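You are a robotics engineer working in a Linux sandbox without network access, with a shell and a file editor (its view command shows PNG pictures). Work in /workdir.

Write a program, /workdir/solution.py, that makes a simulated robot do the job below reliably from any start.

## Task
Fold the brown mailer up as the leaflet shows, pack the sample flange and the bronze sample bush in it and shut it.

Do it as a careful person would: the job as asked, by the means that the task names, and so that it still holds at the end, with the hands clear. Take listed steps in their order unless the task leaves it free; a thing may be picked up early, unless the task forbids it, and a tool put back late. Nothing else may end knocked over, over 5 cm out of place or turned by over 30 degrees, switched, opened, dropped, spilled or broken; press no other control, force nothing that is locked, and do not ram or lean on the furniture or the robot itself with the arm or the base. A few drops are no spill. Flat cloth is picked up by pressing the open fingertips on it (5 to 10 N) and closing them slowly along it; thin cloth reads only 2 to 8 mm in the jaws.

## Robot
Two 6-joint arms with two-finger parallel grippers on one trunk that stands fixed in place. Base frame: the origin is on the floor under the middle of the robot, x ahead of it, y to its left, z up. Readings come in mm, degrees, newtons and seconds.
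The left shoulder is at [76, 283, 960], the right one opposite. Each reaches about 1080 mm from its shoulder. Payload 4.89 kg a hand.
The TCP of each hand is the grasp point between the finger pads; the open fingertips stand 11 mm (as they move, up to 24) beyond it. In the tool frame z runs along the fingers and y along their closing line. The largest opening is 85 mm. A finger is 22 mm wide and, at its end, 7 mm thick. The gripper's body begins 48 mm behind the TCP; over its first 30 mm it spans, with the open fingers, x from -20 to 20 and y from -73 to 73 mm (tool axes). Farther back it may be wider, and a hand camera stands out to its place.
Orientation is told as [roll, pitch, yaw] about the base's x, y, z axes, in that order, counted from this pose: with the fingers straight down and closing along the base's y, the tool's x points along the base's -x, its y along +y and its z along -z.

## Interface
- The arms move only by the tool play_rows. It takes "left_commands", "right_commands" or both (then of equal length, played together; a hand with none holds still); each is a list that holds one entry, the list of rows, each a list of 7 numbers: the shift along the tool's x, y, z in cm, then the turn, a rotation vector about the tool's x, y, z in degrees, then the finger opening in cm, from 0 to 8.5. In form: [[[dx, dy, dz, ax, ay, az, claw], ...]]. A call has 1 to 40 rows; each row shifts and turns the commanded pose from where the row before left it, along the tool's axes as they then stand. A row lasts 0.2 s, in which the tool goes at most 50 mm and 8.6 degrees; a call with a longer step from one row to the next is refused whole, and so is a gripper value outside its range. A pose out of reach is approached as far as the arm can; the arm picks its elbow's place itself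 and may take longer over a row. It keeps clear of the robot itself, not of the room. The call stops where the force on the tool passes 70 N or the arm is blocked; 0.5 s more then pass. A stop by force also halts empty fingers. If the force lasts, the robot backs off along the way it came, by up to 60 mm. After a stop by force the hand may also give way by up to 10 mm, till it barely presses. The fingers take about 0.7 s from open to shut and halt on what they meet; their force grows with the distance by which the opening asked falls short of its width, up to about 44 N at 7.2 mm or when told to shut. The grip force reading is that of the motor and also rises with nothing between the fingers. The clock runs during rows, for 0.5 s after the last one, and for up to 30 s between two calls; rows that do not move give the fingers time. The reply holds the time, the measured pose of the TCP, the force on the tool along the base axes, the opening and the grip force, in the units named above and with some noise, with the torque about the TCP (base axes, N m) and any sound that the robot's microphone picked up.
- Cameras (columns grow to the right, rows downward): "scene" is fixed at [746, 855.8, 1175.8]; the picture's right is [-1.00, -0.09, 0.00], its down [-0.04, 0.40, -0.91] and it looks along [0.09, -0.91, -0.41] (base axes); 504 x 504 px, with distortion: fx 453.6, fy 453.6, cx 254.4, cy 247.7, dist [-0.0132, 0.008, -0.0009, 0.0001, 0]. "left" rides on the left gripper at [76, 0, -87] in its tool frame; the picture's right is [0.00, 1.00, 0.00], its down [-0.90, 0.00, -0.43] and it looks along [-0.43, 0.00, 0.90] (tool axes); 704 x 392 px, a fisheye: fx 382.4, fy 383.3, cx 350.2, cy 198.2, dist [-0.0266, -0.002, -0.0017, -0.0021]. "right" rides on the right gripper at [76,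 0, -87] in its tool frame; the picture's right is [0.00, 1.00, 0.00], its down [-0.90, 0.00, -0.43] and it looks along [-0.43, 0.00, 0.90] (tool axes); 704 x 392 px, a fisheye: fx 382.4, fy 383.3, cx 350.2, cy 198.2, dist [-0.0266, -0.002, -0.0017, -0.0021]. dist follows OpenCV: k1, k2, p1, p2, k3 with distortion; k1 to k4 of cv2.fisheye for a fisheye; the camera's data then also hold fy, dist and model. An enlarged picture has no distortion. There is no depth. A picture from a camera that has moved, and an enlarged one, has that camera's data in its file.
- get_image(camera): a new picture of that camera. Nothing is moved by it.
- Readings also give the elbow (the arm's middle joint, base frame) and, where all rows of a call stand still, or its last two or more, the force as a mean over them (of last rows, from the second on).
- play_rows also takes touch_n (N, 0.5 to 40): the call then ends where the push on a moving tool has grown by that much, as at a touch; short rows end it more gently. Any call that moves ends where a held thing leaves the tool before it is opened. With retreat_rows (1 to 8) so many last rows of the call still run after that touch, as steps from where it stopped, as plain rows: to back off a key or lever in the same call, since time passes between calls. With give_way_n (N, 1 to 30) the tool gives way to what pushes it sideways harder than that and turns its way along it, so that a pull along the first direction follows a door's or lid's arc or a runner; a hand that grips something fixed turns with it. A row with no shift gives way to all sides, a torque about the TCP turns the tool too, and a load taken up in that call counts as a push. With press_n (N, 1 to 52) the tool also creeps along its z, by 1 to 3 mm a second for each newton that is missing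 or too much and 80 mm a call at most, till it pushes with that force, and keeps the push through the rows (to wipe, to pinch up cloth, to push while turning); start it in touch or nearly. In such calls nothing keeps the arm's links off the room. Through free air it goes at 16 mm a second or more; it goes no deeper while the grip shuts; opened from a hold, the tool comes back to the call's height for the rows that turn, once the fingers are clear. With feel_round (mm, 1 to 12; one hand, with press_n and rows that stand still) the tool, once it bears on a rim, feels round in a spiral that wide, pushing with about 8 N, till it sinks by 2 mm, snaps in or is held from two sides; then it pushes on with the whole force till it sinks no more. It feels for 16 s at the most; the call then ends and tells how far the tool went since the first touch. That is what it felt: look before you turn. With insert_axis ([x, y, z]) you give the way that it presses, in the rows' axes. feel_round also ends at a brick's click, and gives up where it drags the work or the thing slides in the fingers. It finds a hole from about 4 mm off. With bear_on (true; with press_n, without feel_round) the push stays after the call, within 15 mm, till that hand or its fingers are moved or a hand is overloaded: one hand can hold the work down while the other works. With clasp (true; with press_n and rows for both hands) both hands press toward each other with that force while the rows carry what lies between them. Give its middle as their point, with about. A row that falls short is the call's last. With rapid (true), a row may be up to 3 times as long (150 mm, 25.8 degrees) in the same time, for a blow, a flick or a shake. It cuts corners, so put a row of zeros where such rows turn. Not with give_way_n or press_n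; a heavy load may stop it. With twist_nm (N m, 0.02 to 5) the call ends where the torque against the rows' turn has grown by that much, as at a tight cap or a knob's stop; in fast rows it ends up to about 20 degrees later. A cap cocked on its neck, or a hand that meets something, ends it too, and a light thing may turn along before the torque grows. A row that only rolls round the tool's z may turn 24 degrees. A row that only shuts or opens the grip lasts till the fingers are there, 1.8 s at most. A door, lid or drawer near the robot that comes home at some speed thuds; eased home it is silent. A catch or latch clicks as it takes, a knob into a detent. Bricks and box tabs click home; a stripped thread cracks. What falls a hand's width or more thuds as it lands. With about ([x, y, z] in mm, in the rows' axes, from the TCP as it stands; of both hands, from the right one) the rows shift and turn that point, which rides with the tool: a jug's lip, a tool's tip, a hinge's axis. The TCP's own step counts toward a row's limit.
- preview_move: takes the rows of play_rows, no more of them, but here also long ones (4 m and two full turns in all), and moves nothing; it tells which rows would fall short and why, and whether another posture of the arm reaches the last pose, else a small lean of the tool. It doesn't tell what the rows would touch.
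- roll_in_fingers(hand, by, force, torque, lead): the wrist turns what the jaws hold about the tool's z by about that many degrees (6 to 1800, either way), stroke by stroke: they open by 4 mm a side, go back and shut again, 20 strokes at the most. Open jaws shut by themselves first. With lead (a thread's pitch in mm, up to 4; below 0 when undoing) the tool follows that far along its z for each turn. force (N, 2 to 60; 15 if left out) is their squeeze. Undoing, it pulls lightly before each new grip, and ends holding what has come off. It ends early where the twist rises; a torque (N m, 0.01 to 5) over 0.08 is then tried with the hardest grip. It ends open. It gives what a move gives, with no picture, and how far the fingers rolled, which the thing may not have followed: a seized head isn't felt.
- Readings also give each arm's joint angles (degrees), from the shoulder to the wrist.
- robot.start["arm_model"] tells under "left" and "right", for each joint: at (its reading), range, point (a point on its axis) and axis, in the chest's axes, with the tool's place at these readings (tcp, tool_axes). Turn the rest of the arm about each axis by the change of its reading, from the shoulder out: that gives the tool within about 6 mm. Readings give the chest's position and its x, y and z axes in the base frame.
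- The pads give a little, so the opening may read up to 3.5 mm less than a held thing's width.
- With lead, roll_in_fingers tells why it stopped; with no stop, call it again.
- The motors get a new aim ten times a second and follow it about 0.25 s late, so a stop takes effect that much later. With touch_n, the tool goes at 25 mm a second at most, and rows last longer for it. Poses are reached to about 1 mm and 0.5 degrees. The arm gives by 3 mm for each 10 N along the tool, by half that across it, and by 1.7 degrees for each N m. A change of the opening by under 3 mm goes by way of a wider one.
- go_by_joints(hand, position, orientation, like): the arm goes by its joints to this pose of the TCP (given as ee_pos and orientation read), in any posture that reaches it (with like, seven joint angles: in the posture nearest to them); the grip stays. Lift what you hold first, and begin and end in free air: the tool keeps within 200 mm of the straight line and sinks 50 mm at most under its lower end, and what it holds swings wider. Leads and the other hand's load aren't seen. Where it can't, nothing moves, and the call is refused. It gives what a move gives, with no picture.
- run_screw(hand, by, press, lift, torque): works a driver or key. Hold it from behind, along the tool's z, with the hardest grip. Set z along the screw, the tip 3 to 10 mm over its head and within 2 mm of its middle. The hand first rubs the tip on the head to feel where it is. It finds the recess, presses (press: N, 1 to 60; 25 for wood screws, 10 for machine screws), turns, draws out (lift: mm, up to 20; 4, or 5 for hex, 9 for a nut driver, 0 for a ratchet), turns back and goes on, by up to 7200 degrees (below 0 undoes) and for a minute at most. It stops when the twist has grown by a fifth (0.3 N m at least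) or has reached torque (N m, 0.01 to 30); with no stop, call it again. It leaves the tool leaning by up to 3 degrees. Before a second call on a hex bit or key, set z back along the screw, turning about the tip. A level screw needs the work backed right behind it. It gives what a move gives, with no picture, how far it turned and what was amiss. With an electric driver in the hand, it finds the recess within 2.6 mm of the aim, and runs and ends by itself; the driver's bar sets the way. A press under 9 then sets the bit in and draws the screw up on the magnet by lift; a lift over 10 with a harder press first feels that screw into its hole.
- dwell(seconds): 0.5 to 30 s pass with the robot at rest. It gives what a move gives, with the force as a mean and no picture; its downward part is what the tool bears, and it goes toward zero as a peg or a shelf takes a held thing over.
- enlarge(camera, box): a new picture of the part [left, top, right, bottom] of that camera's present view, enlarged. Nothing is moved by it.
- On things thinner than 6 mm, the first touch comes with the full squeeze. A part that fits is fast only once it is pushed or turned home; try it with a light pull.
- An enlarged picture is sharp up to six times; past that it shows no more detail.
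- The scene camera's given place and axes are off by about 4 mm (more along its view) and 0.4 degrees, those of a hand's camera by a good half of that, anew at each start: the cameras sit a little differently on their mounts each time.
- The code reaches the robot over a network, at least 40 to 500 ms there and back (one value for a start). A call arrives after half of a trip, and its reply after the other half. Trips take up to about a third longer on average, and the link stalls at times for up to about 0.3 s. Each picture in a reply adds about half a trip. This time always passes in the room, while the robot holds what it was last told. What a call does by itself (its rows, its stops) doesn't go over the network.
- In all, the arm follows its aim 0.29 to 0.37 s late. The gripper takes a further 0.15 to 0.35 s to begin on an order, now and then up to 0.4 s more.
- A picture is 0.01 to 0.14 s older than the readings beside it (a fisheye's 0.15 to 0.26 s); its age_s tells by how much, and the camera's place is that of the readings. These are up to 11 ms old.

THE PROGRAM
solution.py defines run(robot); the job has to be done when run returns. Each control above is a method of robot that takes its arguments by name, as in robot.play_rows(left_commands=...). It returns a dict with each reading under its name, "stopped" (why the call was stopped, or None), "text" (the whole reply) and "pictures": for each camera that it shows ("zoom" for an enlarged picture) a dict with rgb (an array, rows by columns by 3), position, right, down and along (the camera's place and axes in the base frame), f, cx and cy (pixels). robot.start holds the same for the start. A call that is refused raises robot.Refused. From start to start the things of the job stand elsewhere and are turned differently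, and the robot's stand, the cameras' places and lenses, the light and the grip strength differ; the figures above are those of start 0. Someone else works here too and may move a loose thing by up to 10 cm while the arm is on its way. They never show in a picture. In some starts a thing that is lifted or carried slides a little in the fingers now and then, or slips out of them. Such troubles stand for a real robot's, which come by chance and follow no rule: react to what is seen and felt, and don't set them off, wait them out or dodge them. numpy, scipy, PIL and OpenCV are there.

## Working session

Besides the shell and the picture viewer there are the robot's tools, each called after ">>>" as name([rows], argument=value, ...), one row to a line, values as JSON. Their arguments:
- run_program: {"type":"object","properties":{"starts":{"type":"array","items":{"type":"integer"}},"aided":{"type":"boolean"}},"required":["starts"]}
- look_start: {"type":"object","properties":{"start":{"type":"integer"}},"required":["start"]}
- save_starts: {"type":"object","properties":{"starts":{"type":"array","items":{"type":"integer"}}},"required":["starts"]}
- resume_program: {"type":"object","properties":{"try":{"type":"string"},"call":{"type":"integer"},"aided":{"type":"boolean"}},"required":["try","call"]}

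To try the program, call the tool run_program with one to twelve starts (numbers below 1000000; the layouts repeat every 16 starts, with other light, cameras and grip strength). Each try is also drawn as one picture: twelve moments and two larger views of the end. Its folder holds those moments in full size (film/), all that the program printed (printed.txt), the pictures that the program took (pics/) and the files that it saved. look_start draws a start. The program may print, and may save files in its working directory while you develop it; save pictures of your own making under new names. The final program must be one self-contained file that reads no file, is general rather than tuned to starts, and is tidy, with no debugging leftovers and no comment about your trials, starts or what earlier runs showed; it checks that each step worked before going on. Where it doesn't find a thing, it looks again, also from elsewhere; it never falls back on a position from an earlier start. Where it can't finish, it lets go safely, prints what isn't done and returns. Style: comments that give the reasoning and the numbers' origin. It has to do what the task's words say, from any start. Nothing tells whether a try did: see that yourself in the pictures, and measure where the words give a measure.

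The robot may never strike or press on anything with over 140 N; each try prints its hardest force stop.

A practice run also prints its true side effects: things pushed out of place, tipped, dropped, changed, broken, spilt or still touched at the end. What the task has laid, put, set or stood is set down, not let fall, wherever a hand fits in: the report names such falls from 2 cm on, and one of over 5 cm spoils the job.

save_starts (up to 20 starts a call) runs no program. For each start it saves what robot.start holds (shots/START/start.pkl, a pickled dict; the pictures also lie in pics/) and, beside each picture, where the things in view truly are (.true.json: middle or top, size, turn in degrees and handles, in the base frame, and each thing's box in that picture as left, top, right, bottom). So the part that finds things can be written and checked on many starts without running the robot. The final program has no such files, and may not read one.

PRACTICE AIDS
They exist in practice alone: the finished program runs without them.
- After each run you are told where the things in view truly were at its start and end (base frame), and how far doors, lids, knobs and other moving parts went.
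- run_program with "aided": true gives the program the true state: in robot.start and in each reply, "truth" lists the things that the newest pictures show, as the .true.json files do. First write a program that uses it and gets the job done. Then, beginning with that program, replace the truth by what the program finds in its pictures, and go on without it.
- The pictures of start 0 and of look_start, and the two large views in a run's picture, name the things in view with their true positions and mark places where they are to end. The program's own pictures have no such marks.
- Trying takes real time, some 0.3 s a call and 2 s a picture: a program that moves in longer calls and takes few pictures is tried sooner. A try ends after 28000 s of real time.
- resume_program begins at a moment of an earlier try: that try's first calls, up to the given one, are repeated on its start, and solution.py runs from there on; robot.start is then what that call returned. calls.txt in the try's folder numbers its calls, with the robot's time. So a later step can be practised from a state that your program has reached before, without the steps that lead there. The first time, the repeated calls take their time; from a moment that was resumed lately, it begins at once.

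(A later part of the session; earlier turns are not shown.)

>>> run_program(starts=[32,33,34,35,36,37,38,39,42,47])

```text
start 32: the program ran to its end; ended at 647 s after 274 calls; force stops 0; side effects: none; picture: runs/038_start32/film.png
truly, at the start (base frame, mm): brown mailer middle [767.0, 139.0, 741.0], turned -97.0 degrees; sample flange middle [848.0, -255.0, 748.0], turned 97.0 degrees; brown mailer inside top [771.0, 139.0, 743.0], turned -97.0 degrees; bronze sample bush middle [903.0, 279.0, 748.0], turned 99.0 degrees; brown mailer right inner wall middle [745.0, -50.0, 741.0], turned to -0.0 degrees (shut 90.0, open 0.0); brown mailer right wall top middle [748.0, -18.0, 741.0], turned to -0.0 degrees (shut 90.0, open 0.0); brown mailer right front ear middle [674.0, 37.0, 741.0], turned to -0.0 degrees (shut 90.0, open 0.0); brown mailer left front ear middle [700.0, 260.0, 741.0], turned to -0.0 degrees (shut 90.0, open 0.0); brown mailer right outer wall middle [752.0, 16.0, 741.0], turned to -0.0 degrees (shut 90.0, open 0.0); brown mailer left inner wall middle [789.0, 329.0, 741.0], turned to -0.0 degrees (shut 90.0, open 0.0); brown mailer left wall top middle [785.0, 296.0, 741.0], turned to -0.0 degrees (shut 90.0, open 0.0); brown mailer left outer wall middle [781.0, 262.0, 741.0], turned to -0.0 degrees (shut 90.0, open 0.0); brown mailer right back ear middle [834.0, 18.0, 741.0], turned to 0.0 degrees (shut 90.0, open 0.0); brown mailer front wall middle [686.0, 149.0, 741.0], turned to 0.0 degrees (shut 90.0, open 0.0)
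truly, at the end (base frame, mm): brown mailer middle [700.0, 20.0, 741.0], turned -92.0 degrees; brown mailer left wall top middle [703.0, 110.0, 803.0], turned to 88.7 degrees (shut 90.0, open 0.0); brown mailer left outer wall middle [703.0, 113.0, 772.0], turned to 89.5 degrees (shut 90.0, open 0.0); brown mailer left lid wing middle [704.0, 102.0, 779.0], turned to 90.1 degrees (shut 90.0, open 0.0); brown mailer left inner wall middle [703.0, 106.0, 773.0], turned to 90.7 degrees (shut 90.0, open 0.0); brown mailer right wall top middle [697.0, -70.0, 802.0], turned to 92.2 degrees (shut 90.0, open 0.0); brown mailer lid middle [700.0, 20.0, 801.0], turned to 90.7 degrees (shut 90.0, open 0.0); brown mailer right outer wall middle [697.0, -74.0, 772.0], turned to 89.6 degrees (shut 90.0, open 0.0); brown mailer right lid wing middle [698.0, -63.0, 779.0], turned to 89.2 degrees (shut 90.0, open 0.0); brown mailer right inner wall middle [697.0, -67.0, 773.0], turned to 87.1 degrees (shut 90.0, open 0.0); brown mailer tuck flap middle [651.0, 22.0, 772.0], turned to 88.9 degrees (shut 90.0, open 0.0); brown mailer front wall middle [648.0, 22.0, 772.0], turned to 89.1 degrees (shut 90.0, open 0.0); brown mailer back wall middle [751.0, 18.0, 772.0], turned to 91.3 degrees (shut 90.0, open 0.0)
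truly, parts that move: brown mailer right inner wall turns from 90 (shut) to 0 (open) degrees: -0 at the start, -0 to 110.2 on the way, 87.1 at the end; brown mailer right wall top turns from 90 (shut) to 0 (open) degrees: -0 at the start, -0.2 to 99.3 on the way, 92.2 at the end; brown mailer right front ear turns from 90 (shut) to 0 (open) degrees: -0 at the start, -59.4 to 153.1 on the way, 89.4 at the end; brown mailer left front ear turns from 90 (shut) to 0 (open) degrees: -0 at the start, -59.4 to 160.1 on the way, 89.4 at the end; brown mailer right outer wall turns from 90 (shut) to 0 (open) degrees: -0 at the start, -0.1 to 90.4 on the way, 89.6 at the end; brown mailer left inner wall turns from 90 (shut) to 0 (open) degrees: -0 at the start, -0 to 109.8 on the way, 90.7 at the end; brown mailer left wall top turns from 90 (shut) to 0 (open) degrees: -0 at the start, -0.2 to 95.1 on the way, 88.7 at the end; brown mailer left outer wall turns from 90 (shut) to 0 (open) degrees: -0 at the start, -0 to 90.4 on the way, 89.5 at the end
The mailer is folded, packed and shut.

start 33: the program ran to its end; ended at 641 s after 261 calls; force stops 0; side effects: none; picture: runs/038_start33/film.png
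truly, at the start (base frame, mm): brown mailer middle [750.0, 114.0, 741.0], turned -102.0 degrees; sample flange middle [683.0, -199.0, 748.0], turned -5.0 degrees; brown mailer inside top [754.0, 113.0, 743.0], turned -102.0 degrees; bronze sample bush middle [1001.0, 375.0, 748.0], turned -41.0 degrees; brown mailer left front ear middle [695.0, 241.0, 741.0], turned to -0.0 degrees (shut 90.0, open 0.0); brown mailer right inner wall middle [709.0, -73.0, 741.0], turned to -0.0 degrees (shut 90.0, open 0.0); brown mailer right wall top middle [716.0, -41.0, 741.0], turned to -0.0 degrees (shut 90.0, open 0.0); brown mailer left inner wall middle [790.0, 300.0, 741.0], turned to -0.0 degrees (shut 90.0, open 0.0); brown mailer left wall top middle [783.0, 268.0, 741.0], turned to -0.0 degrees (shut 90.0, open 0.0); brown mailer right outer wall middle [723.0, -7.0, 741.0], turned to -0.0 degrees (shut 90.0, open 0.0); brown mailer left outer wall middle [776.0, 235.0, 741.0], turned to -0.0 degrees (shut 90.0, open 0.0); brown mailer right front ear middle [647.0, 21.0, 741.0], turned to -0.0 degrees (shut 90.0, open 0.0); brown mailer front wall middle [670.0, 131.0, 741.0], turned to 0.0 degrees (shut 90.0, open 0.0); brown mailer right back ear middle [804.0, -13.0, 741.0], turned to 0.0 degrees (shut 90.0, open 0.0); brown mailer left back ear middle [852.0, 206.0, 741.0], turned to 0.0 degrees (shut 90.0, open 0.0); brown mailer right lid wing middle [886.0, -23.0, 741.0], turned to 0.0 degrees (shut 90.0, open 0.0)
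truly, at the end (base frame, mm): brown mailer left wall top middle [698.0, 109.0, 803.0], turned to 88.0 degrees (shut 90.0, open 0.0); brown mailer left outer wall middle [698.0, 112.0, 772.0], turned to 89.5 degrees (shut 90.0, open 0.0); brown mailer left lid wing middle [699.0, 100.0, 778.0], turned to 92.8 degrees (shut 90.0, open 0.0); brown mailer left inner wall middle [698.0, 105.0, 773.0], turned to 91.4 degrees (shut 90.0, open 0.0); brown mailer right wall top middle [697.0, -71.0, 802.0], turned to 91.8 degrees (shut 90.0, open 0.0); brown mailer lid middle [698.0, 19.0, 800.0], turned to 91.4 degrees (shut 90.0, open 0.0); brown mailer right outer wall middle [697.0, -75.0, 772.0], turned to 89.6 degrees (shut 90.0, open 0.0); brown mailer right inner wall middle [697.0, -68.0, 773.0], turned to 87.5 degrees (shut 90.0, open 0.0); brown mailer front wall middle [645.0, 19.0, 772.0], turned to 89.2 degrees (shut 90.0, open 0.0); brown mailer back wall middle [748.0, 19.0, 772.0], turned to 91.2 degrees (shut 90.0, open 0.0); leaflet middle [1136.0, -22.0, 873.0], turned -103.0 degrees
truly, parts that move: brown mailer left front ear turns from 90 (shut) to 0 (open) degrees: -0 at the start, -35.2 to 159.9 on the way, 89.4 at the end; brown mailer right inner wall turns from 90 (shut) to 0 (open) degrees: -0 at the start, -0 to 111.5 on the way, 87.5 at the end; brown mailer right wall top turns from 90 (shut) to 0 (open) degrees: -0 at the start, -0.1 to 99.1 on the way, 91.8 at the end; brown mailer left inner wall turns from 90 (shut) to 0 (open) degrees: -0 at the start, -0 to 102.3 on the way, 91.4 at the end; brown mailer left wall top turns from 90 (shut) to 0 (open) degrees: -0 at the start, -0.2 to 93.5 on the way, 88 at the end; brown mailer right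 outer wall turns from 90 (shut) to 0 (open) degrees: -0 at the start, -0.1 to 90.4 on the way, 89.6 at the end; brown mailer left outer wall turns from 90 (shut) to 0 (open) degrees: -0 at the start, -0 to 90.5 on the way, 89.5 at the end; brown mailer right front ear turns from 90 (shut) to 0 (open) degrees: -0 at the start, -35.2 to 157.4 on the way, 89.4 at the end
The mailer is folded, packed and shut.

start 34: the program ran to its end; ended at 630 s after 280 calls; force stops 0; side effects: none; picture: runs/038_start34/film.png
truly, at the start (base frame, mm): brown mailer middle [777.0, 37.0, 741.0], turned -120.0 degrees; sample flange middle [803.0, -275.0, 748.0], turned 114.0 degrees; brown mailer inside top [781.0, 35.0, 743.0], turned -120.0 degrees; bronze sample bush middle [897.0, 253.0, 748.0], turned 79.0 degrees; brown mailer right inner wall middle [682.0, -128.0, 741.0], turned to -0.0 degrees (shut 90.0, open 0.0); brown mailer right wall top middle [699.0, -100.0, 741.0], turned to -0.0 degrees (shut 90.0, open 0.0); brown mailer right outer wall middle [716.0, -70.0, 741.0], turned to -0.0 degrees (shut 90.0, open 0.0); brown mailer right front ear middle [651.0, -21.0, 741.0], turned to -0.0 degrees (shut 90.0, open 0.0); brown mailer left front ear middle [763.0, 175.0, 741.0], turned to -0.0 degrees (shut 90.0, open 0.0); brown mailer front wall middle [706.0, 78.0, 741.0], turned to 0.0 degrees (shut 90.0, open 0.0); brown mailer right back ear middle [791.0, -100.0, 741.0], turned to 0.0 degrees (shut 90.0, open 0.0); brown mailer left outer wall middle [839.0, 145.0, 741.0], turned to -0.0 degrees (shut 90.0, open 0.0); brown mailer left wall top middle [855.0, 174.0, 741.0], turned to -0.0 degrees (shut 90.0, open 0.0); brown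 mailer right lid wing middle [866.0, -134.0, 741.0], turned to 0.0 degrees (shut 90.0, open 0.0); brown mailer left inner wall middle [872.0, 203.0, 741.0], turned to -0.0 degrees (shut 90.0, open 0.0)
truly, at the end (base frame, mm): brown mailer middle [701.0, 21.0, 741.0], turned -89.0 degrees; brown mailer left wall top middle [700.0, 111.0, 802.0], turned to 90.6 degrees (shut 90.0, open 0.0); brown mailer left outer wall middle [700.0, 114.0, 772.0], turned to 89.5 degrees (shut 90.0, open 0.0); brown mailer left lid wing middle [702.0, 102.0, 778.0], turned to 92.7 degrees (shut 90.0, open 0.0); brown mailer left inner wall middle [700.0, 107.0, 773.0], turned to 88.7 degrees (shut 90.0, open 0.0); brown mailer right wall top middle [702.0, -69.0, 802.0], turned to 92.2 degrees (shut 90.0, open 0.0); brown mailer lid middle [702.0, 21.0, 800.0], turned to 91.4 degrees (shut 90.0, open 0.0); brown mailer right outer wall middle [702.0, -73.0, 772.0], turned to 89.6 degrees (shut 90.0, open 0.0); brown mailer right lid wing middle [703.0, -61.0, 778.0], turned to 90.8 degrees (shut 90.0, open 0.0); brown mailer right inner wall middle [702.0, -66.0, 773.0], turned to 87.1 degrees (shut 90.0, open 0.0); brown mailer front wall middle [649.0, 20.0, 772.0], turned to 89.2 degrees (shut 90.0, open 0.0); brown mailer back wall middle [752.0, 21.0, 772.0], turned to 91.3 degrees (shut 90.0, open 0.0)
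truly, parts that move: brown mailer right inner wall turns from 90 (shut) to 0 (open) degrees: -0 at the start, -0 to 109.6 on the way, 87.1 at the end; brown mailer right wall top turns from 90 (shut) to 0 (open) degrees: -0 at the start, -0.2 to 98.8 on the way, 92.2 at the end; brown mailer right outer wall turns from 90 (shut) to 0 (open) degrees: -0 at the start, -0.1 to 90.4 on the way, 89.6 at the end; brown mailer right front ear turns from 90 (shut) to 0 (open) degrees: -0 at the start, -31.4 to 158 on the way, 89.4 at the end; brown mailer left front ear turns from 90 (shut) to 0 (open) degrees: -0 at the start, -31.4 to 155.6 on the way, 89.4 at the end; brown mailer front wall turns from 90 (shut) to 0 (open) degrees: 0 at the start, -5 to 147.9 on the way, 89.2 at the end; brown mailer right back ear turns from 90 (shut) to 0 (open) degrees: 0 at the start, -27.5 to 163.4 on the way, 89.5 at the end; brown mailer left outer wall turns from 90 (shut) to 0 (open) degrees: -0 at the start, -0 to 90.4 on the way, 89.5 at the end
The mailer is folded, packed and shut.

start 35: the program ran to its end; ended at 560 s after 246 calls; force stops 0; side effects: none; picture: runs/038_start35/film.png
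truly, at the start (base frame, mm): brown mailer middle [726.0, -34.0, 741.0], turned -76.0 degrees; sample flange middle [876.0, -310.0, 748.0], turned 70.0 degrees; brown mailer inside top [730.0, -33.0, 743.0], turned -76.0 degrees; bronze sample bush middle [712.0, 354.0, 748.0], turned -71.0 degrees; brown mailer left inner wall middle [681.0, 151.0, 741.0], turned to -0.0 degrees (shut 90.0, open 0.0); brown mailer left wall top middle [689.0, 119.0, 741.0], turned to -0.0 degrees (shut 90.0, open 0.0); brown mailer left front ear middle [621.0, 56.0, 741.0], turned to -0.0 degrees (shut 90.0, open 0.0); brown mailer right front ear middle [674.0, -163.0, 741.0], turned to -0.0 degrees (shut 90.0, open 0.0); brown mailer left outer wall middle [697.0, 86.0, 741.0], turned to -0.0 degrees (shut 90.0, open 0.0); brown mailer right inner wall middle [771.0, -220.0, 741.0], turned to -0.0 degrees (shut 90.0, open 0.0); brown mailer right wall top middle [763.0, -188.0, 741.0], turned to -0.0 degrees (shut 90.0, open 0.0); brown mailer right outer wall middle [755.0, -155.0, 741.0], turned to -0.0 degrees (shut 90.0, open 0.0); brown mailer left back ear middle [778.0, 94.0, 741.0], turned to 0.0 degrees (shut 90.0, open 0.0); brown mailer front wall middle [646.0, -54.0, 741.0], turned to 0.0 degrees (shut 90.0, open 0.0); brown mailer right back ear middle [831.0, -125.0, 741.0], turned to 0.0 degrees (shut 90.0, open 0.0); brown mailer left lid wing middle [859.0, 105.0, 741.0], turned to 0.0 degrees (shut 90.0, open 0.0)
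truly, at the end (base frame, mm): brown mailer middle [697.0, 20.0, 741.0], turned -91.0 degrees; brown mailer left wall top middle [698.0, 111.0, 803.0], turned to 86.1 degrees (shut 90.0, open 0.0); brown mailer left outer wall middle [698.0, 114.0, 772.0], turned to 89.6 degrees (shut 90.0, open 0.0); brown mailer left lid wing middle [699.0, 102.0, 778.0], turned to 91.7 degrees (shut 90.0, open 0.0); brown mailer left inner wall middle [698.0, 107.0, 773.0], turned to 93.2 degrees (shut 90.0, open 0.0); brown mailer right wall top middle [696.0, -70.0, 802.0], turned to 92.4 degrees (shut 90.0, open 0.0); brown mailer right outer wall middle [696.0, -73.0, 772.0], turned to 89.6 degrees (shut 90.0, open 0.0); brown mailer lid middle [698.0, 20.0, 800.0], turned to 91.4 degrees (shut 90.0, open 0.0); brown mailer right lid wing middle [698.0, -61.0, 778.0], turned to 90.5 degrees (shut 90.0, open 0.0); brown mailer right inner wall middle [696.0, -66.0, 773.0], turned to 86.9 degrees (shut 90.0, open 0.0); brown mailer front wall middle [645.0, 21.0, 772.0], turned to 89.2 degrees (shut 90.0, open 0.0); brown mailer back wall middle [748.0, 20.0, 772.0], turned to 91.2 degrees (shut 90.0, open 0.0)
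truly, parts that move: brown mailer left inner wall turns from 90 (shut) to 0 (open) degrees: -0 at the start, -0 to 103.7 on the way, 93.2 at the end; brown mailer left wall top turns from 90 (shut) to 0 (open) degrees: -0 at the start, -0.2 to 92.1 on the way, 86.1 at the end; brown mailer left front ear turns from 90 (shut) to 0 (open) degrees: -0 at the start, -59.4 to 156.3 on the way, 89.4 at the end; brown mailer right front ear turns from 90 (shut) to 0 (open) degrees: -0 at the start, -59.4 to 161.3 on the way, 89.4 at the end; brown mailer left outer wall turns from 90 (shut) to 0 (open) degrees: -0 at the start, -0 to 90.4 on the way, 89.6 at the end; brown mailer right inner wall turns from 90 (shut) to 0 (open) degrees: -0 at the start, -0 to 100 on the way, 86.9 at the end; brown mailer right wall top turns from 90 (shut) to 0 (open) degrees: -0 at the start, -0.1 to 99.1 on the way, 92.4 at the end; brown mailer right outer wall turns from 90 (shut) to 0 (open) degrees: -0 at the start, -0.1 to 90.5 on the way, 89.6 at the end
The mailer is folded, packed and shut.

start 36: the program ran to its end; ended at 578 s after 261 calls; force stops 0; side effects: none; picture: runs/038_start36/film.png
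truly, at the start (base frame, mm): brown mailer middle [785.0, 38.0, 741.0], turned -125.0 degrees; sample flange middle [832.0, -258.0, 748.0], turned 160.0 degrees; brown mailer inside top [788.0, 36.0, 743.0], turned -125.0 degrees; bronze sample bush middle [775.0, 347.0, 748.0], turned -89.0 degrees; brown mailer right inner wall middle [675.0, -118.0, 741.0], turned to -0.0 degrees (shut 90.0, open 0.0); brown mailer right wall top middle [694.0, -91.0, 741.0], turned to -0.0 degrees (shut 90.0, open 0.0); brown mailer right outer wall middle [714.0, -63.0, 741.0], turned to -0.0 degrees (shut 90.0, open 0.0); brown mailer right back ear middle [786.0, -100.0, 741.0], turned to 0.0 degrees (shut 90.0, open 0.0); brown mailer right front ear middle [654.0, -7.0, 741.0], turned to -0.0 degrees (shut 90.0, open 0.0); brown mailer right lid wing middle [858.0, -140.0, 741.0], turned to 0.0 degrees (shut 90.0, open 0.0); brown mailer left front ear middle [783.0, 177.0, 741.0], turned to -0.0 degrees (shut 90.0, open 0.0); brown mailer front wall middle [718.0, 85.0, 741.0], turned to 0.0 degrees (shut 90.0, open 0.0); brown mailer back wall middle [852.0, -9.0, 741.0], turned to -0.0 degrees (shut 90.0, open 0.0); brown mailer lid middle [918.0, -55.0, 741.0], turned to -0.0 degrees (shut 90.0, open 0.0); brown mailer left outer wall middle [856.0, 140.0, 741.0], turned to -0.0 degrees (shut 90.0, open 0.0)
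truly, at the end (base frame, mm): brown mailer middle [697.0, 23.0, 741.0], turned -92.0 degrees; brown mailer left wall top middle [700.0, 113.0, 802.0], turned to 90.8 degrees (shut 90.0, open 0.0); brown mailer left outer wall middle [700.0, 117.0, 772.0], turned to 89.5 degrees (shut 90.0, open 0.0); brown mailer left lid wing middle [701.0, 105.0, 778.0], turned to 90.5 degrees (shut 90.0, open 0.0); brown mailer left inner wall middle [700.0, 109.0, 773.0], turned to 88.6 degrees (shut 90.0, open 0.0); brown mailer right wall top middle [693.0, -67.0, 802.0], turned to 92.4 degrees (shut 90.0, open 0.0); brown mailer lid middle [697.0, 23.0, 800.0], turned to 91.4 degrees (shut 90.0, open 0.0); brown mailer right outer wall middle [693.0, -70.0, 772.0], turned to 89.6 degrees (shut 90.0, open 0.0); brown mailer right lid wing middle [695.0, -58.0, 778.0], turned to 91.6 degrees (shut 90.0, open 0.0); brown mailer right inner wall middle [693.0, -63.0, 773.0], turned to 87.0 degrees (shut 90.0, open 0.0); brown mailer front wall middle [645.0, 25.0, 772.0], turned to 89.2 degrees (shut 90.0, open 0.0); brown mailer back wall middle [747.0, 21.0, 772.0], turned to 91.2 degrees (shut 90.0, open 0.0)
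truly, parts that move: brown mailer right inner wall turns from 90 (shut) to 0 (open) degrees: -0 at the start, -0 to 109.7 on the way, 87 at the end; brown mailer right wall top turns from 90 (shut) to 0 (open) degrees: -0 at the start, -0.2 to 99 on the way, 92.4 at the end; brown mailer right outer wall turns from 90 (shut) to 0 (open) degrees: -0 at the start, -0.1 to 90.4 on the way, 89.6 at the end; brown mailer right back ear turns from 90 (shut) to 0 (open) degrees: 0 at the start, -27.9 to 154.1 on the way, 89.5 at the end; brown mailer right front ear turns from 90 (shut) to 0 (open) degrees: -0 at the start, -27.9 to 159.7 on the way, 89.4 at the end; brown mailer right lid wing turns from 90 (shut) to 0 (open) degrees: 0 at the start, -1.1 to 159.4 on the way, 91.6 at the end; brown mailer left front ear turns from 90 (shut) to 0 (open) degrees: -0 at the start, -27.9 to 154.4 on the way, 89.4 at the end; brown mailer front wall turns from 90 (shut) to 0 (open) degrees: 0 at the start, -5.1 to 147 on the way, 89.2 at the end
The mailer is folded, packed and shut.

start 37: the program ran to its end; ended at 757 s after 293 calls; force stops 0; side effects: none; picture: runs/038_start37/film.png
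truly, at the start (base frame, mm): brown mailer middle [826.0, 95.0, 741.0], turned 135.0 degrees; sample flange middle [800.0, -218.0, 748.0], turned -106.0 degrees; brown mailer inside top [823.0, 92.0, 743.0], turned 135.0 degrees; bronze sample bush middle [869.0, 371.0, 748.0], turned -82.0 degrees; brown mailer right inner wall middle [692.0, 231.0, 741.0], turned to -0.0 degrees (shut 90.0, open 0.0); brown mailer right wall top middle [715.0, 208.0, 741.0], turned to -0.0 degrees (shut 90.0, open 0.0); brown mailer right front ear middle [804.0, 232.0, 741.0], turned to -0.0 degrees (shut 90.0, open 0.0); brown mailer right outer wall middle [739.0, 183.0, 741.0], turned to -0.0 degrees (shut 90.0, open 0.0); brown mailer tuck flap middle [655.0, -73.0, 741.0], turned to -0.0 degrees (shut 90.0, open 0.0); brown mailer right back ear middle [689.0, 119.0, 741.0], turned to 0.0 degrees (shut 90.0, open 0.0); brown mailer lid middle [710.0, -19.0, 741.0], turned to -0.0 degrees (shut 90.0, open 0.0); brown mailer right lid wing middle [637.0, 55.0, 741.0], turned to 0.0 degrees (shut 90.0, open 0.0); brown mailer left lid wing middle [783.0, -93.0, 741.0], turned to 0.0 degrees (shut 90.0, open 0.0); brown mailer front wall middle [884.0, 152.0, 741.0], turned to 0.0 degrees (shut 90.0, open 0.0); brown mailer back wall middle [767.0, 37.0, 741.0], turned to -0.0 degrees (shut 90.0, open 0.0)
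truly, at the end (base frame, mm): brown mailer middle [698.0, 21.0, 741.0], turned -91.0 degrees; brown mailer left wall top middle [699.0, 111.0, 802.0], turned to 90.7 degrees (shut 90.0, open 0.0); brown mailer left outer wall middle [699.0, 114.0, 772.0], turned to 89.5 degrees (shut 90.0, open 0.0); brown mailer left lid wing middle [700.0, 102.0, 778.0], turned to 92.9 degrees (shut 90.0, open 0.0); brown mailer left inner wall middle [699.0, 107.0, 773.0], turned to 88.6 degrees (shut 90.0, open 0.0); brown mailer right wall top middle [696.0, -69.0, 802.0], turned to 92.4 degrees (shut 90.0, open 0.0); brown mailer lid middle [698.0, 21.0, 800.0], turned to 91.4 degrees (shut 90.0, open 0.0); brown mailer right outer wall middle [696.0, -73.0, 772.0], turned to 89.6 degrees (shut 90.0, open 0.0); brown mailer right lid wing middle [697.0, -61.0, 778.0], turned to 89.8 degrees (shut 90.0, open 0.0); brown mailer right inner wall middle [696.0, -65.0, 773.0], turned to 87.0 degrees (shut 90.0, open 0.0); brown mailer front wall middle [646.0, 22.0, 772.0], turned to 89.2 degrees (shut 90.0, open 0.0); brown mailer back wall middle [749.0, 20.0, 772.0], turned to 91.2 degrees (shut 90.0, open 0.0)
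truly, parts that move: brown mailer right inner wall turns from 90 (shut) to 0 (open) degrees: -0 at the start, -0 to 99.9 on the way, 87 at the end; brown mailer right wall top turns from 90 (shut) to 0 (open) degrees: -0 at the start, -0.2 to 98.9 on the way, 92.4 at the end; brown mailer right front ear turns from 90 (shut) to 0 (open) degrees: -0 at the start, -30.1 to 157.4 on the way, 89.4 at the end; brown mailer right outer wall turns from 90 (shut) to 0 (open) degrees: -0 at the start, -0.1 to 90.4 on the way, 89.6 at the end; brown mailer tuck flap turns from 90 (shut) to 0 (open) degrees: -0 at the start, -0 to 121.5 on the way, 88.2 at the end; brown mailer right back ear turns from 90 (shut) to 0 (open) degrees: 0 at the start, -27.9 to 161.8 on the way, 89.5 at the end; brown mailer lid turns from 90 (shut) to 0 (open) degrees: -0 at the start, -6 to 91.4 on the way, 91.4 at the end; brown mailer right lid wing turns from 90 (shut) to 0 (open) degrees: 0 at the start, 0 to 155.7 on the way, 89.8 at the end
The mailer is folded, packed and shut.

start 38: the program ran to its end; ended at 606 s after 280 calls; force stops 0; side effects: none; picture: runs/038_start38/film.png
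truly, at the start (base frame, mm): brown mailer middle [790.0, -134.0, 741.0], turned -118.0 degrees; sample flange middle [708.0, -371.0, 748.0], turned 60.0 degrees; brown mailer inside top [794.0, -136.0, 743.0], turned -118.0 degrees; bronze sample bush middle [859.0, 219.0, 748.0], turned -163.0 degrees; brown mailer right inner wall middle [701.0, -303.0, 741.0], turned to -0.0 degrees (shut 90.0, open 0.0); brown mailer right front ear middle [666.0, -196.0, 741.0], turned to -0.0 degrees (shut 90.0, open 0.0); brown mailer right wall top middle [716.0, -274.0, 741.0], turned to -0.0 degrees (shut 90.0, open 0.0); brown mailer right outer wall middle [732.0, -244.0, 741.0], turned to -0.0 degrees (shut 90.0, open 0.0); brown mailer right back ear middle [809.0, -272.0, 741.0], turned to 0.0 degrees (shut 90.0, open 0.0); brown mailer front wall middle [718.0, -96.0, 741.0], turned to 0.0 degrees (shut 90.0, open 0.0)
truly, at the end (base frame, mm): brown mailer left wall top middle [697.0, 108.0, 803.0], turned to 90.1 degrees (shut 90.0, open 0.0); brown mailer left outer wall middle [697.0, 111.0, 772.0], turned to 89.5 degrees (shut 90.0, open 0.0); brown mailer left lid wing middle [698.0, 99.0, 779.0], turned to 92.8 degrees (shut 90.0, open 0.0); brown mailer left inner wall middle [697.0, 104.0, 773.0], turned to 89.2 degrees (shut 90.0, open 0.0); brown mailer right wall top middle [696.0, -72.0, 802.0], turned to 91.9 degrees (shut 90.0, open 0.0); brown mailer lid middle [697.0, 18.0, 801.0], turned to 90.5 degrees (shut 90.0, open 0.0); brown mailer right outer wall middle [696.0, -76.0, 772.0], turned to 89.6 degrees (shut 90.0, open 0.0); brown mailer right lid wing middle [697.0, -64.0, 779.0], turned to 90.4 degrees (shut 90.0, open 0.0); brown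 mailer right inner wall middle [696.0, -68.0, 773.0], turned to 87.4 degrees (shut 90.0, open 0.0); brown mailer tuck flap middle [648.0, 18.0, 772.0], turned to 89.1 degrees (shut 90.0, open 0.0); brown mailer front wall middle [645.0, 18.0, 772.0], turned to 89.1 degrees (shut 90.0, open 0.0); brown mailer back wall middle [748.0, 18.0, 772.0], turned to 91.2 degrees (shut 90.0, open 0.0); leaflet middle [1187.0, -125.0, 873.0], turned -83.0 degrees
truly, parts that move: brown mailer right inner wall turns from 90 (shut) to 0 (open) degrees: -0 at the start, -0 to 110.3 on the way, 87.4 at the end; brown mailer right front ear turns from 90 (shut) to 0 (open) degrees: -0 at the start, -29.6 to 157.7 on the way, 89.4 at the end; brown mailer right wall top turns from 90 (shut) to 0 (open) degrees: -0 at the start, -0.2 to 99.1 on the way, 91.9 at the end; brown mailer right outer wall turns from 90 (shut) to 0 (open) degrees: -0 at the start, -0.1 to 90.4 on the way, 89.6 at the end; brown mailer right back ear turns from 90 (shut) to 0 (open) degrees: 0 at the start, -27.9 to 160.4 on the way, 89.5 at the end; brown mailer front wall turns from 90 (shut) to 0 (open) degrees: 0 at the start, -4.5 to 147.5 on the way, 89.1 at the end; brown mailer back wall turns from 90 (shut) to 0 (open) degrees: -0 at the start, -1.9 to 146.8 on the way, 91.2 at the end; brown mailer left front ear turns from 90 (shut) to 0 (open) degrees: -0 at the start, -29.6 to 158.7 on the way, 89.4 at the end
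The mailer is folded, packed and shut.

start 39: the program ran to its end; ended at 645 s after 274 calls; force stops 0; side effects: none; picture: runs/038_start39/film.png
truly, at the start (base frame, mm): brown mailer middle [742.0, 94.0, 741.0], turned -115.0 degrees; sample flange middle [904.0, -192.0, 748.0], turned -8.0 degrees; brown mailer inside top [746.0, 93.0, 743.0], turned -115.0 degrees; bronze sample bush middle [658.0, 261.0, 748.0], turned 85.0 degrees; brown mailer left front ear middle [717.0, 231.0, 741.0], turned to -0.0 degrees (shut 90.0, open 0.0); brown mailer front wall middle [668.0, 129.0, 741.0], turned to 0.0 degrees (shut 90.0, open 0.0); brown mailer left outer wall middle [795.0, 207.0, 741.0], turned to -0.0 degrees (shut 90.0, open 0.0); brown mailer left wall top middle [809.0, 237.0, 741.0], turned to -0.0 degrees (shut 90.0, open 0.0); brown mailer left inner wall middle [823.0, 267.0, 741.0], turned to -0.0 degrees (shut 90.0, open 0.0); brown mailer left back ear middle [863.0, 162.0, 741.0], turned to 0.0 degrees (shut 90.0, open 0.0); brown mailer right front ear middle [621.0, 27.0, 741.0], turned to -0.0 degrees (shut 90.0, open 0.0); brown mailer back wall middle [817.0, 59.0, 741.0], turned to -0.0 degrees (shut 90.0, open 0.0); brown mailer right inner wall middle [661.0, -78.0, 741.0], turned to -0.0 degrees (shut 90.0, open 0.0); brown mailer right wall top middle [675.0, -48.0, 741.0], turned to -0.0 degrees (shut 90.0, open 0.0); brown mailer right outer wall middle [689.0, -18.0, 741.0], turned to -0.0 degrees (shut 90.0, open 0.0); brown mailer left lid wing middle [934.0, 120.0, 741.0], turned to 0.0 degrees (shut 90.0, open 0.0)
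truly, at the end (base frame, mm): brown mailer middle [699.0, 20.0, 741.0], turned -91.0 degrees; brown mailer left wall top middle [701.0, 111.0, 803.0], turned to 90.0 degrees (shut 90.0, open 0.0); brown mailer left outer wall middle [701.0, 114.0, 772.0], turned to 89.5 degrees (shut 90.0, open 0.0); brown mailer left lid wing middle [701.0, 102.0, 779.0], turned to 90.6 degrees (shut 90.0, open 0.0); brown mailer left inner wall middle [701.0, 107.0, 773.0], turned to 89.4 degrees (shut 90.0, open 0.0); brown mailer right wall top middle [697.0, -70.0, 802.0], turned to 91.8 degrees (shut 90.0, open 0.0); brown mailer lid middle [699.0, 20.0, 801.0], turned to 90.4 degrees (shut 90.0, open 0.0); brown mailer right outer wall middle [697.0, -73.0, 772.0], turned to 89.6 degrees (shut 90.0, open 0.0); brown mailer right lid wing middle [698.0, -61.0, 779.0], turned to 91.5 degrees (shut 90.0, open 0.0); brown mailer right inner wall middle [697.0, -66.0, 773.0], turned to 87.5 degrees (shut 90.0, open 0.0); brown mailer front wall middle [647.0, 21.0, 772.0], turned to 89.1 degrees (shut 90.0, open 0.0); brown mailer back wall middle [750.0, 19.0, 772.0], turned to 91.2 degrees (shut 90.0, open 0.0); leaflet middle [1150.0, -11.0, 873.0], turned -97.0 degrees
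truly, parts that move: brown mailer left front ear turns from 90 (shut) to 0 (open) degrees: -0 at the start, -35.8 to 156.1 on the way, 89.4 at the end; brown mailer front wall turns from 90 (shut) to 0 (open) degrees: 0 at the start, -5.3 to 149 on the way, 89.1 at the end; brown mailer left outer wall turns from 90 (shut) to 0 (open) degrees: -0 at the start, -0 to 90.4 on the way, 89.5 at the end; brown mailer left wall top turns from 90 (shut) to 0 (open) degrees: -0 at the start, -0.2 to 96.3 on the way, 90 at the end; brown mailer left inner wall turns from 90 (shut) to 0 (open) degrees: -0 at the start, -0 to 102.5 on the way, 89.4 at the end; brown mailer left back ear turns from 90 (shut) to 0 (open) degrees: 0 at the start, -26.3 to 158.8 on the way, 89.5 at the end; brown mailer right front ear turns from 90 (shut) to 0 (open) degrees: -0 at the start, -35.8 to 161.4 on the way, 89.4 at the end; brown mailer back wall turns from 90 (shut) to 0 (open) degrees: -0 at the start, -2.9 to 146 on the way, 91.2 at the end
The mailer is folded, packed and shut.

start 42: the program ran to its end; ended at 608 s after 260 calls; force stops 0; side effects: none; picture: runs/038_start42/film.png
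truly, at the start (base frame, mm): brown mailer middle [753.0, 44.0, 741.0], turned -107.0 degrees; sample flange middle [778.0, -359.0, 748.0], turned 89.0 degrees; brown mailer inside top [757.0, 43.0, 743.0], turned -107.0 degrees; bronze sample bush middle [907.0, 228.0, 748.0], turned -156.0 degrees; brown mailer right inner wall middle [698.0, -139.0, 741.0], turned to -0.0 degrees (shut 90.0, open 0.0); brown mailer right wall top middle [708.0, -107.0, 741.0], turned to -0.0 degrees (shut 90.0, open 0.0); brown mailer right outer wall middle [717.0, -75.0, 741.0], turned to -0.0 degrees (shut 90.0, open 0.0); brown mailer right back ear middle [798.0, -87.0, 741.0], turned to 0.0 degrees (shut 90.0, open 0.0); brown mailer right front ear middle [643.0, -41.0, 741.0], turned to -0.0 degrees (shut 90.0, open 0.0); brown mailer right lid wing middle [879.0, -102.0, 741.0], turned to 0.0 degrees (shut 90.0, open 0.0); brown mailer left front ear middle [708.0, 175.0, 741.0], turned to -0.0 degrees (shut 90.0, open 0.0); brown mailer left inner wall middle [808.0, 227.0, 741.0], turned to -0.0 degrees (shut 90.0, open 0.0); brown mailer back wall middle [832.0, 21.0, 741.0], turned to -0.0 degrees (shut 90.0, open 0.0); brown mailer left wall top middle [798.0, 195.0, 741.0], turned to -0.0 degrees (shut 90.0, open 0.0); brown mailer front wall middle [675.0, 68.0, 741.0], turned to 0.0 degrees (shut 90.0, open 0.0); brown mailer left outer wall middle [788.0, 163.0, 741.0], turned to -0.0 degrees (shut 90.0, open 0.0)
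truly, at the end (base frame, mm): brown mailer middle [697.0, 19.0, 741.0], turned -90.0 degrees; brown mailer left wall top middle [698.0, 109.0, 803.0], turned to 86.7 degrees (shut 90.0, open 0.0); brown mailer left outer wall middle [698.0, 112.0, 772.0], turned to 89.6 degrees (shut 90.0, open 0.0); brown mailer left lid wing middle [699.0, 100.0, 779.0], turned to 92.2 degrees (shut 90.0, open 0.0); brown mailer left inner wall middle [698.0, 105.0, 773.0], turned to 92.6 degrees (shut 90.0, open 0.0); brown mailer right wall top middle [697.0, -72.0, 802.0], turned to 92.4 degrees (shut 90.0, open 0.0); brown mailer lid middle [698.0, 19.0, 801.0], turned to 90.5 degrees (shut 90.0, open 0.0); brown mailer right outer wall middle [697.0, -75.0, 772.0], turned to 89.6 degrees (shut 90.0, open 0.0); brown mailer right lid wing middle [698.0, -63.0, 779.0], turned to 91.2 degrees (shut 90.0, open 0.0); brown mailer right inner wall middle [697.0, -68.0, 773.0], turned to 86.9 degrees (shut 90.0, open 0.0); brown mailer tuck flap middle [648.0, 19.0, 772.0], turned to 89.2 degrees (shut 90.0, open 0.0); brown mailer front wall middle [645.0, 19.0, 772.0], turned to 89.1 degrees (shut 90.0, open 0.0); brown mailer back wall middle [748.0, 18.0, 772.0], turned to 91.3 degrees (shut 90.0, open 0.0); leaflet middle [1203.0, -97.0, 873.0], turned -91.0 degrees
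truly, parts that move: brown mailer right inner wall turns from 90 (shut) to 0 (open) degrees: -0 at the start, -0 to 110.3 on the way, 86.9 at the end; brown mailer right wall top turns from 90 (shut) to 0 (open) degrees: -0 at the start, -0.2 to 98.4 on the way, 92.4 at the end; brown mailer right outer wall turns from 90 (shut) to 0 (open) degrees: -0 at the start, -0.1 to 90.4 on the way, 89.6 at the end; brown mailer right back ear turns from 90 (shut) to 0 (open) degrees: 0 at the start, -23.2 to 164.7 on the way, 89.5 at the end; brown mailer right front ear turns from 90 (shut) to 0 (open) degrees: -0 at the start, -46.6 to 158.1 on the way, 89.4 at the end; brown mailer right lid wing turns from 90 (shut) to 0 (open) degrees: 0 at the start, 0 to 158.7 on the way, 91.2 at the end; brown mailer left front ear turns from 90 (shut) to 0 (open) degrees: -0 at the start, -46.6 to 159.4 on the way, 89.4 at the end; brown mailer left inner wall turns from 90 (shut) to 0 (open) degrees: -0 at the start, -0 to 110.5 on the way, 92.6 at the end
The mailer is folded, packed and shut.

start 47: the program ran to its end; ended at 695 s after 290 calls; force stops 0; side effects: none; picture: runs/038_start47/film.png
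truly, at the start (base frame, mm): brown mailer middle [827.0, 110.0, 741.0], turned 125.0 degrees; sample flange middle [941.0, -266.0, 748.0], turned 159.0 degrees; brown mailer inside top [824.0, 108.0, 743.0], turned 125.0 degrees; bronze sample bush middle [886.0, 361.0, 748.0], turned -151.0 degrees; brown mailer right inner wall middle [717.0, 266.0, 741.0], turned to -0.0 degrees (shut 90.0, open 0.0); brown mailer right wall top middle [736.0, 239.0, 741.0], turned to -0.0 degrees (shut 90.0, open 0.0); brown mailer right outer wall middle [755.0, 212.0, 741.0], turned to -0.0 degrees (shut 90.0, open 0.0); brown mailer right back ear middle [696.0, 156.0, 741.0], turned to 0.0 degrees (shut 90.0, open 0.0); brown mailer right front ear middle [828.0, 249.0, 741.0], turned to -0.0 degrees (shut 90.0, open 0.0); brown mailer right lid wing middle [634.0, 102.0, 741.0], turned to 0.0 degrees (shut 90.0, open 0.0); brown mailer back wall middle [760.0, 63.0, 741.0], turned to -0.0 degrees (shut 90.0, open 0.0); brown mailer front wall middle [894.0, 158.0, 741.0], turned to 0.0 degrees (shut 90.0, open 0.0); brown mailer lid middle [694.0, 17.0, 741.0], turned to -0.0 degrees (shut 90.0, open 0.0); brown mailer tuck flap middle [632.0, -28.0, 741.0], turned to -0.0 degrees (shut 90.0, open 0.0)
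truly, at the end (base frame, mm): brown mailer middle [697.0, 22.0, 741.0], turned -91.0 degrees; brown mailer left wall top middle [699.0, 113.0, 803.0], turned to 89.4 degrees (shut 90.0, open 0.0); brown mailer left outer wall middle [699.0, 116.0, 772.0], turned to 89.5 degrees (shut 90.0, open 0.0); brown mailer left lid wing middle [700.0, 104.0, 778.0], turned to 91.0 degrees (shut 90.0, open 0.0); brown mailer left inner wall middle [699.0, 109.0, 773.0], turned to 89.9 degrees (shut 90.0, open 0.0); brown mailer right wall top middle [696.0, -68.0, 802.0], turned to 91.9 degrees (shut 90.0, open 0.0); brown mailer right outer wall middle [696.0, -71.0, 772.0], turned to 89.6 degrees (shut 90.0, open 0.0); brown mailer lid middle [698.0, 22.0, 800.0], turned to 91.4 degrees (shut 90.0, open 0.0); brown mailer right inner wall middle [696.0, -64.0, 773.0], turned to 87.4 degrees (shut 90.0, open 0.0); brown mailer front wall middle [646.0, 23.0, 772.0], turned to 89.2 degrees (shut 90.0, open 0.0); brown mailer back wall middle [748.0, 22.0, 772.0], turned to 91.2 degrees (shut 90.0, open 0.0); leaflet middle [1158.0, -85.0, 873.0], turned -102.0 degrees
truly, parts that move: brown mailer right inner wall turns from 90 (shut) to 0 (open) degrees: -0 at the start, -0 to 108.6 on the way, 87.4 at the end; brown mailer right wall top turns from 90 (shut) to 0 (open) degrees: -0 at the start, -0.2 to 99.2 on the way, 91.9 at the end; brown mailer right outer wall turns from 90 (shut) to 0 (open) degrees: -0 at the start, -0.1 to 90.4 on the way, 89.6 at the end; brown mailer right back ear turns from 90 (shut) to 0 (open) degrees: 0 at the start, -26.9 to 157.6 on the way, 89.5 at the end; brown mailer right front ear turns from 90 (shut) to 0 (open) degrees: -0 at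 the start, -28 to 157.7 on the way, 89.4 at the end; brown mailer right lid wing turns from 90 (shut) to 0 (open) degrees: 0 at the start, -1.5 to 155.2 on the way, 89.2 at the end; brown mailer back wall turns from 90 (shut) to 0 (open) degrees: -0 at the start, -2.3 to 146.1 on the way, 91.2 at the end; brown mailer front wall turns from 90 (shut) to 0 (open) degrees: 0 at the start, -5.1 to 147.1 on the way, 89.2 at the end
The mailer is folded, packed and shut.
```

```bash
cd /workdir && cp solution.py final_038.py && ls runs/038_start32/pics | grep png | tail -14
```

```text
217_left.png
220_right.png
234_right.png
237_right.png
240_left.png
254_left.png
258_left.png
261_right.png
270_left.png
281_right.png
287_left.png
294_left.png
304_left.png
314_left.png
```

View /workdir/runs/038_start37/film.png

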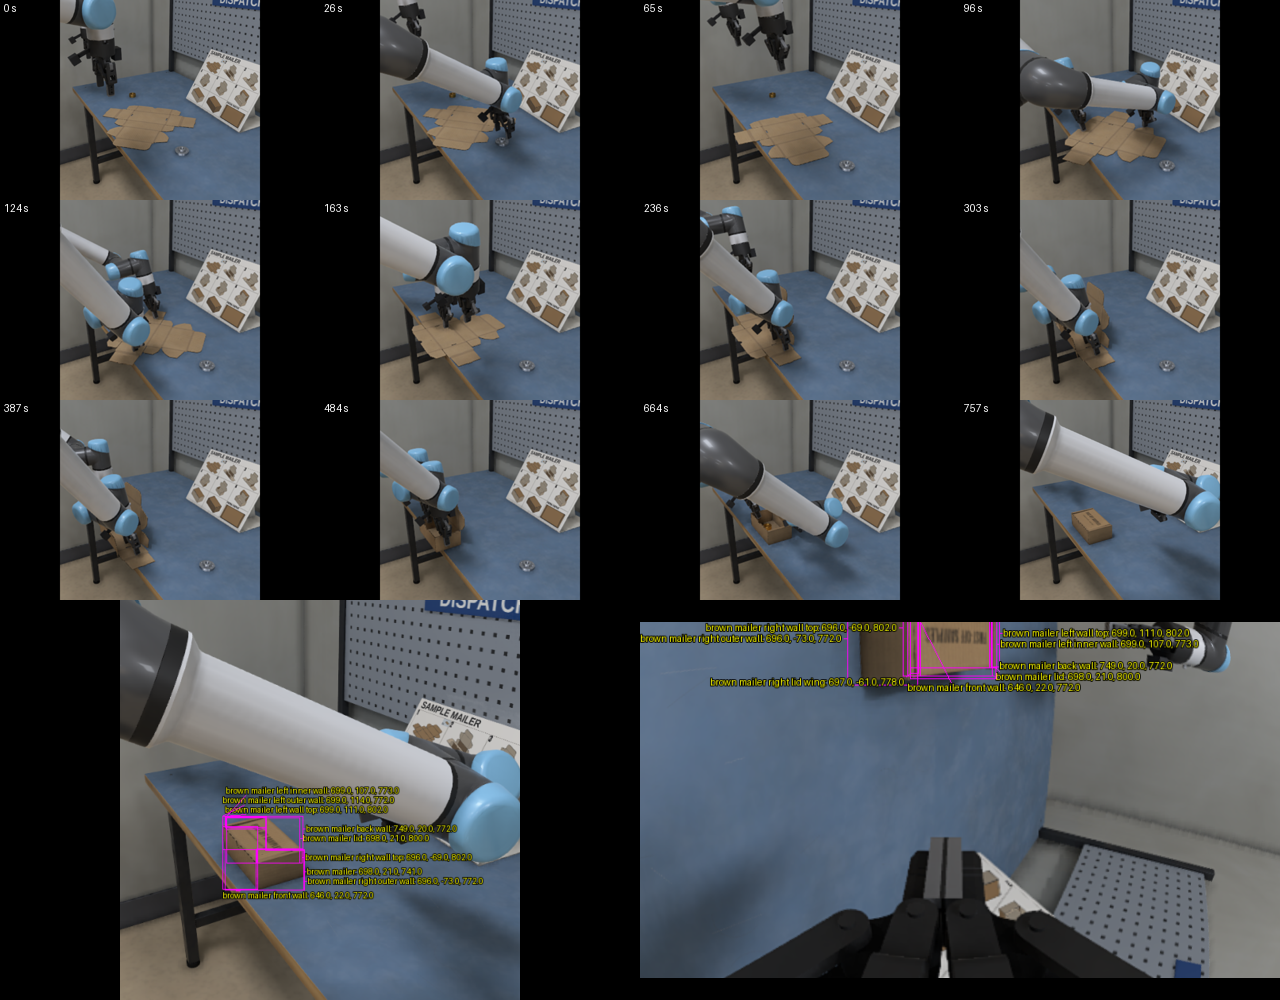

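```bash
cd /workdir && cat > inside.py <<'EOF'
import sys,glob,cv2,numpy as np
ims=[]
for d in sorted(glob.glob(f'runs/{sys.argv[1]}*'),key=lambda d:int(d.split('start')[1])):
    p=sorted(glob.glob(d+'/pics/*.png'))[-8]
    im=cv2.imread(p)[0:300,130:574]; im=cv2.resize(im,(333,225))
    cv2.putText(im,d.split('start')[1],(5,20),0,0.7,(0,255,255),2); ims.append(im)
while len(ims)%4: ims.append(ims[0]*0)
cv2.imwrite('v/inside.png',np.vstack([np.hstack(ims[i:i+4]) for i in range(0,len(ims),4)]))
EOF
python3 inside.py 038
```

```text
(no output)
```

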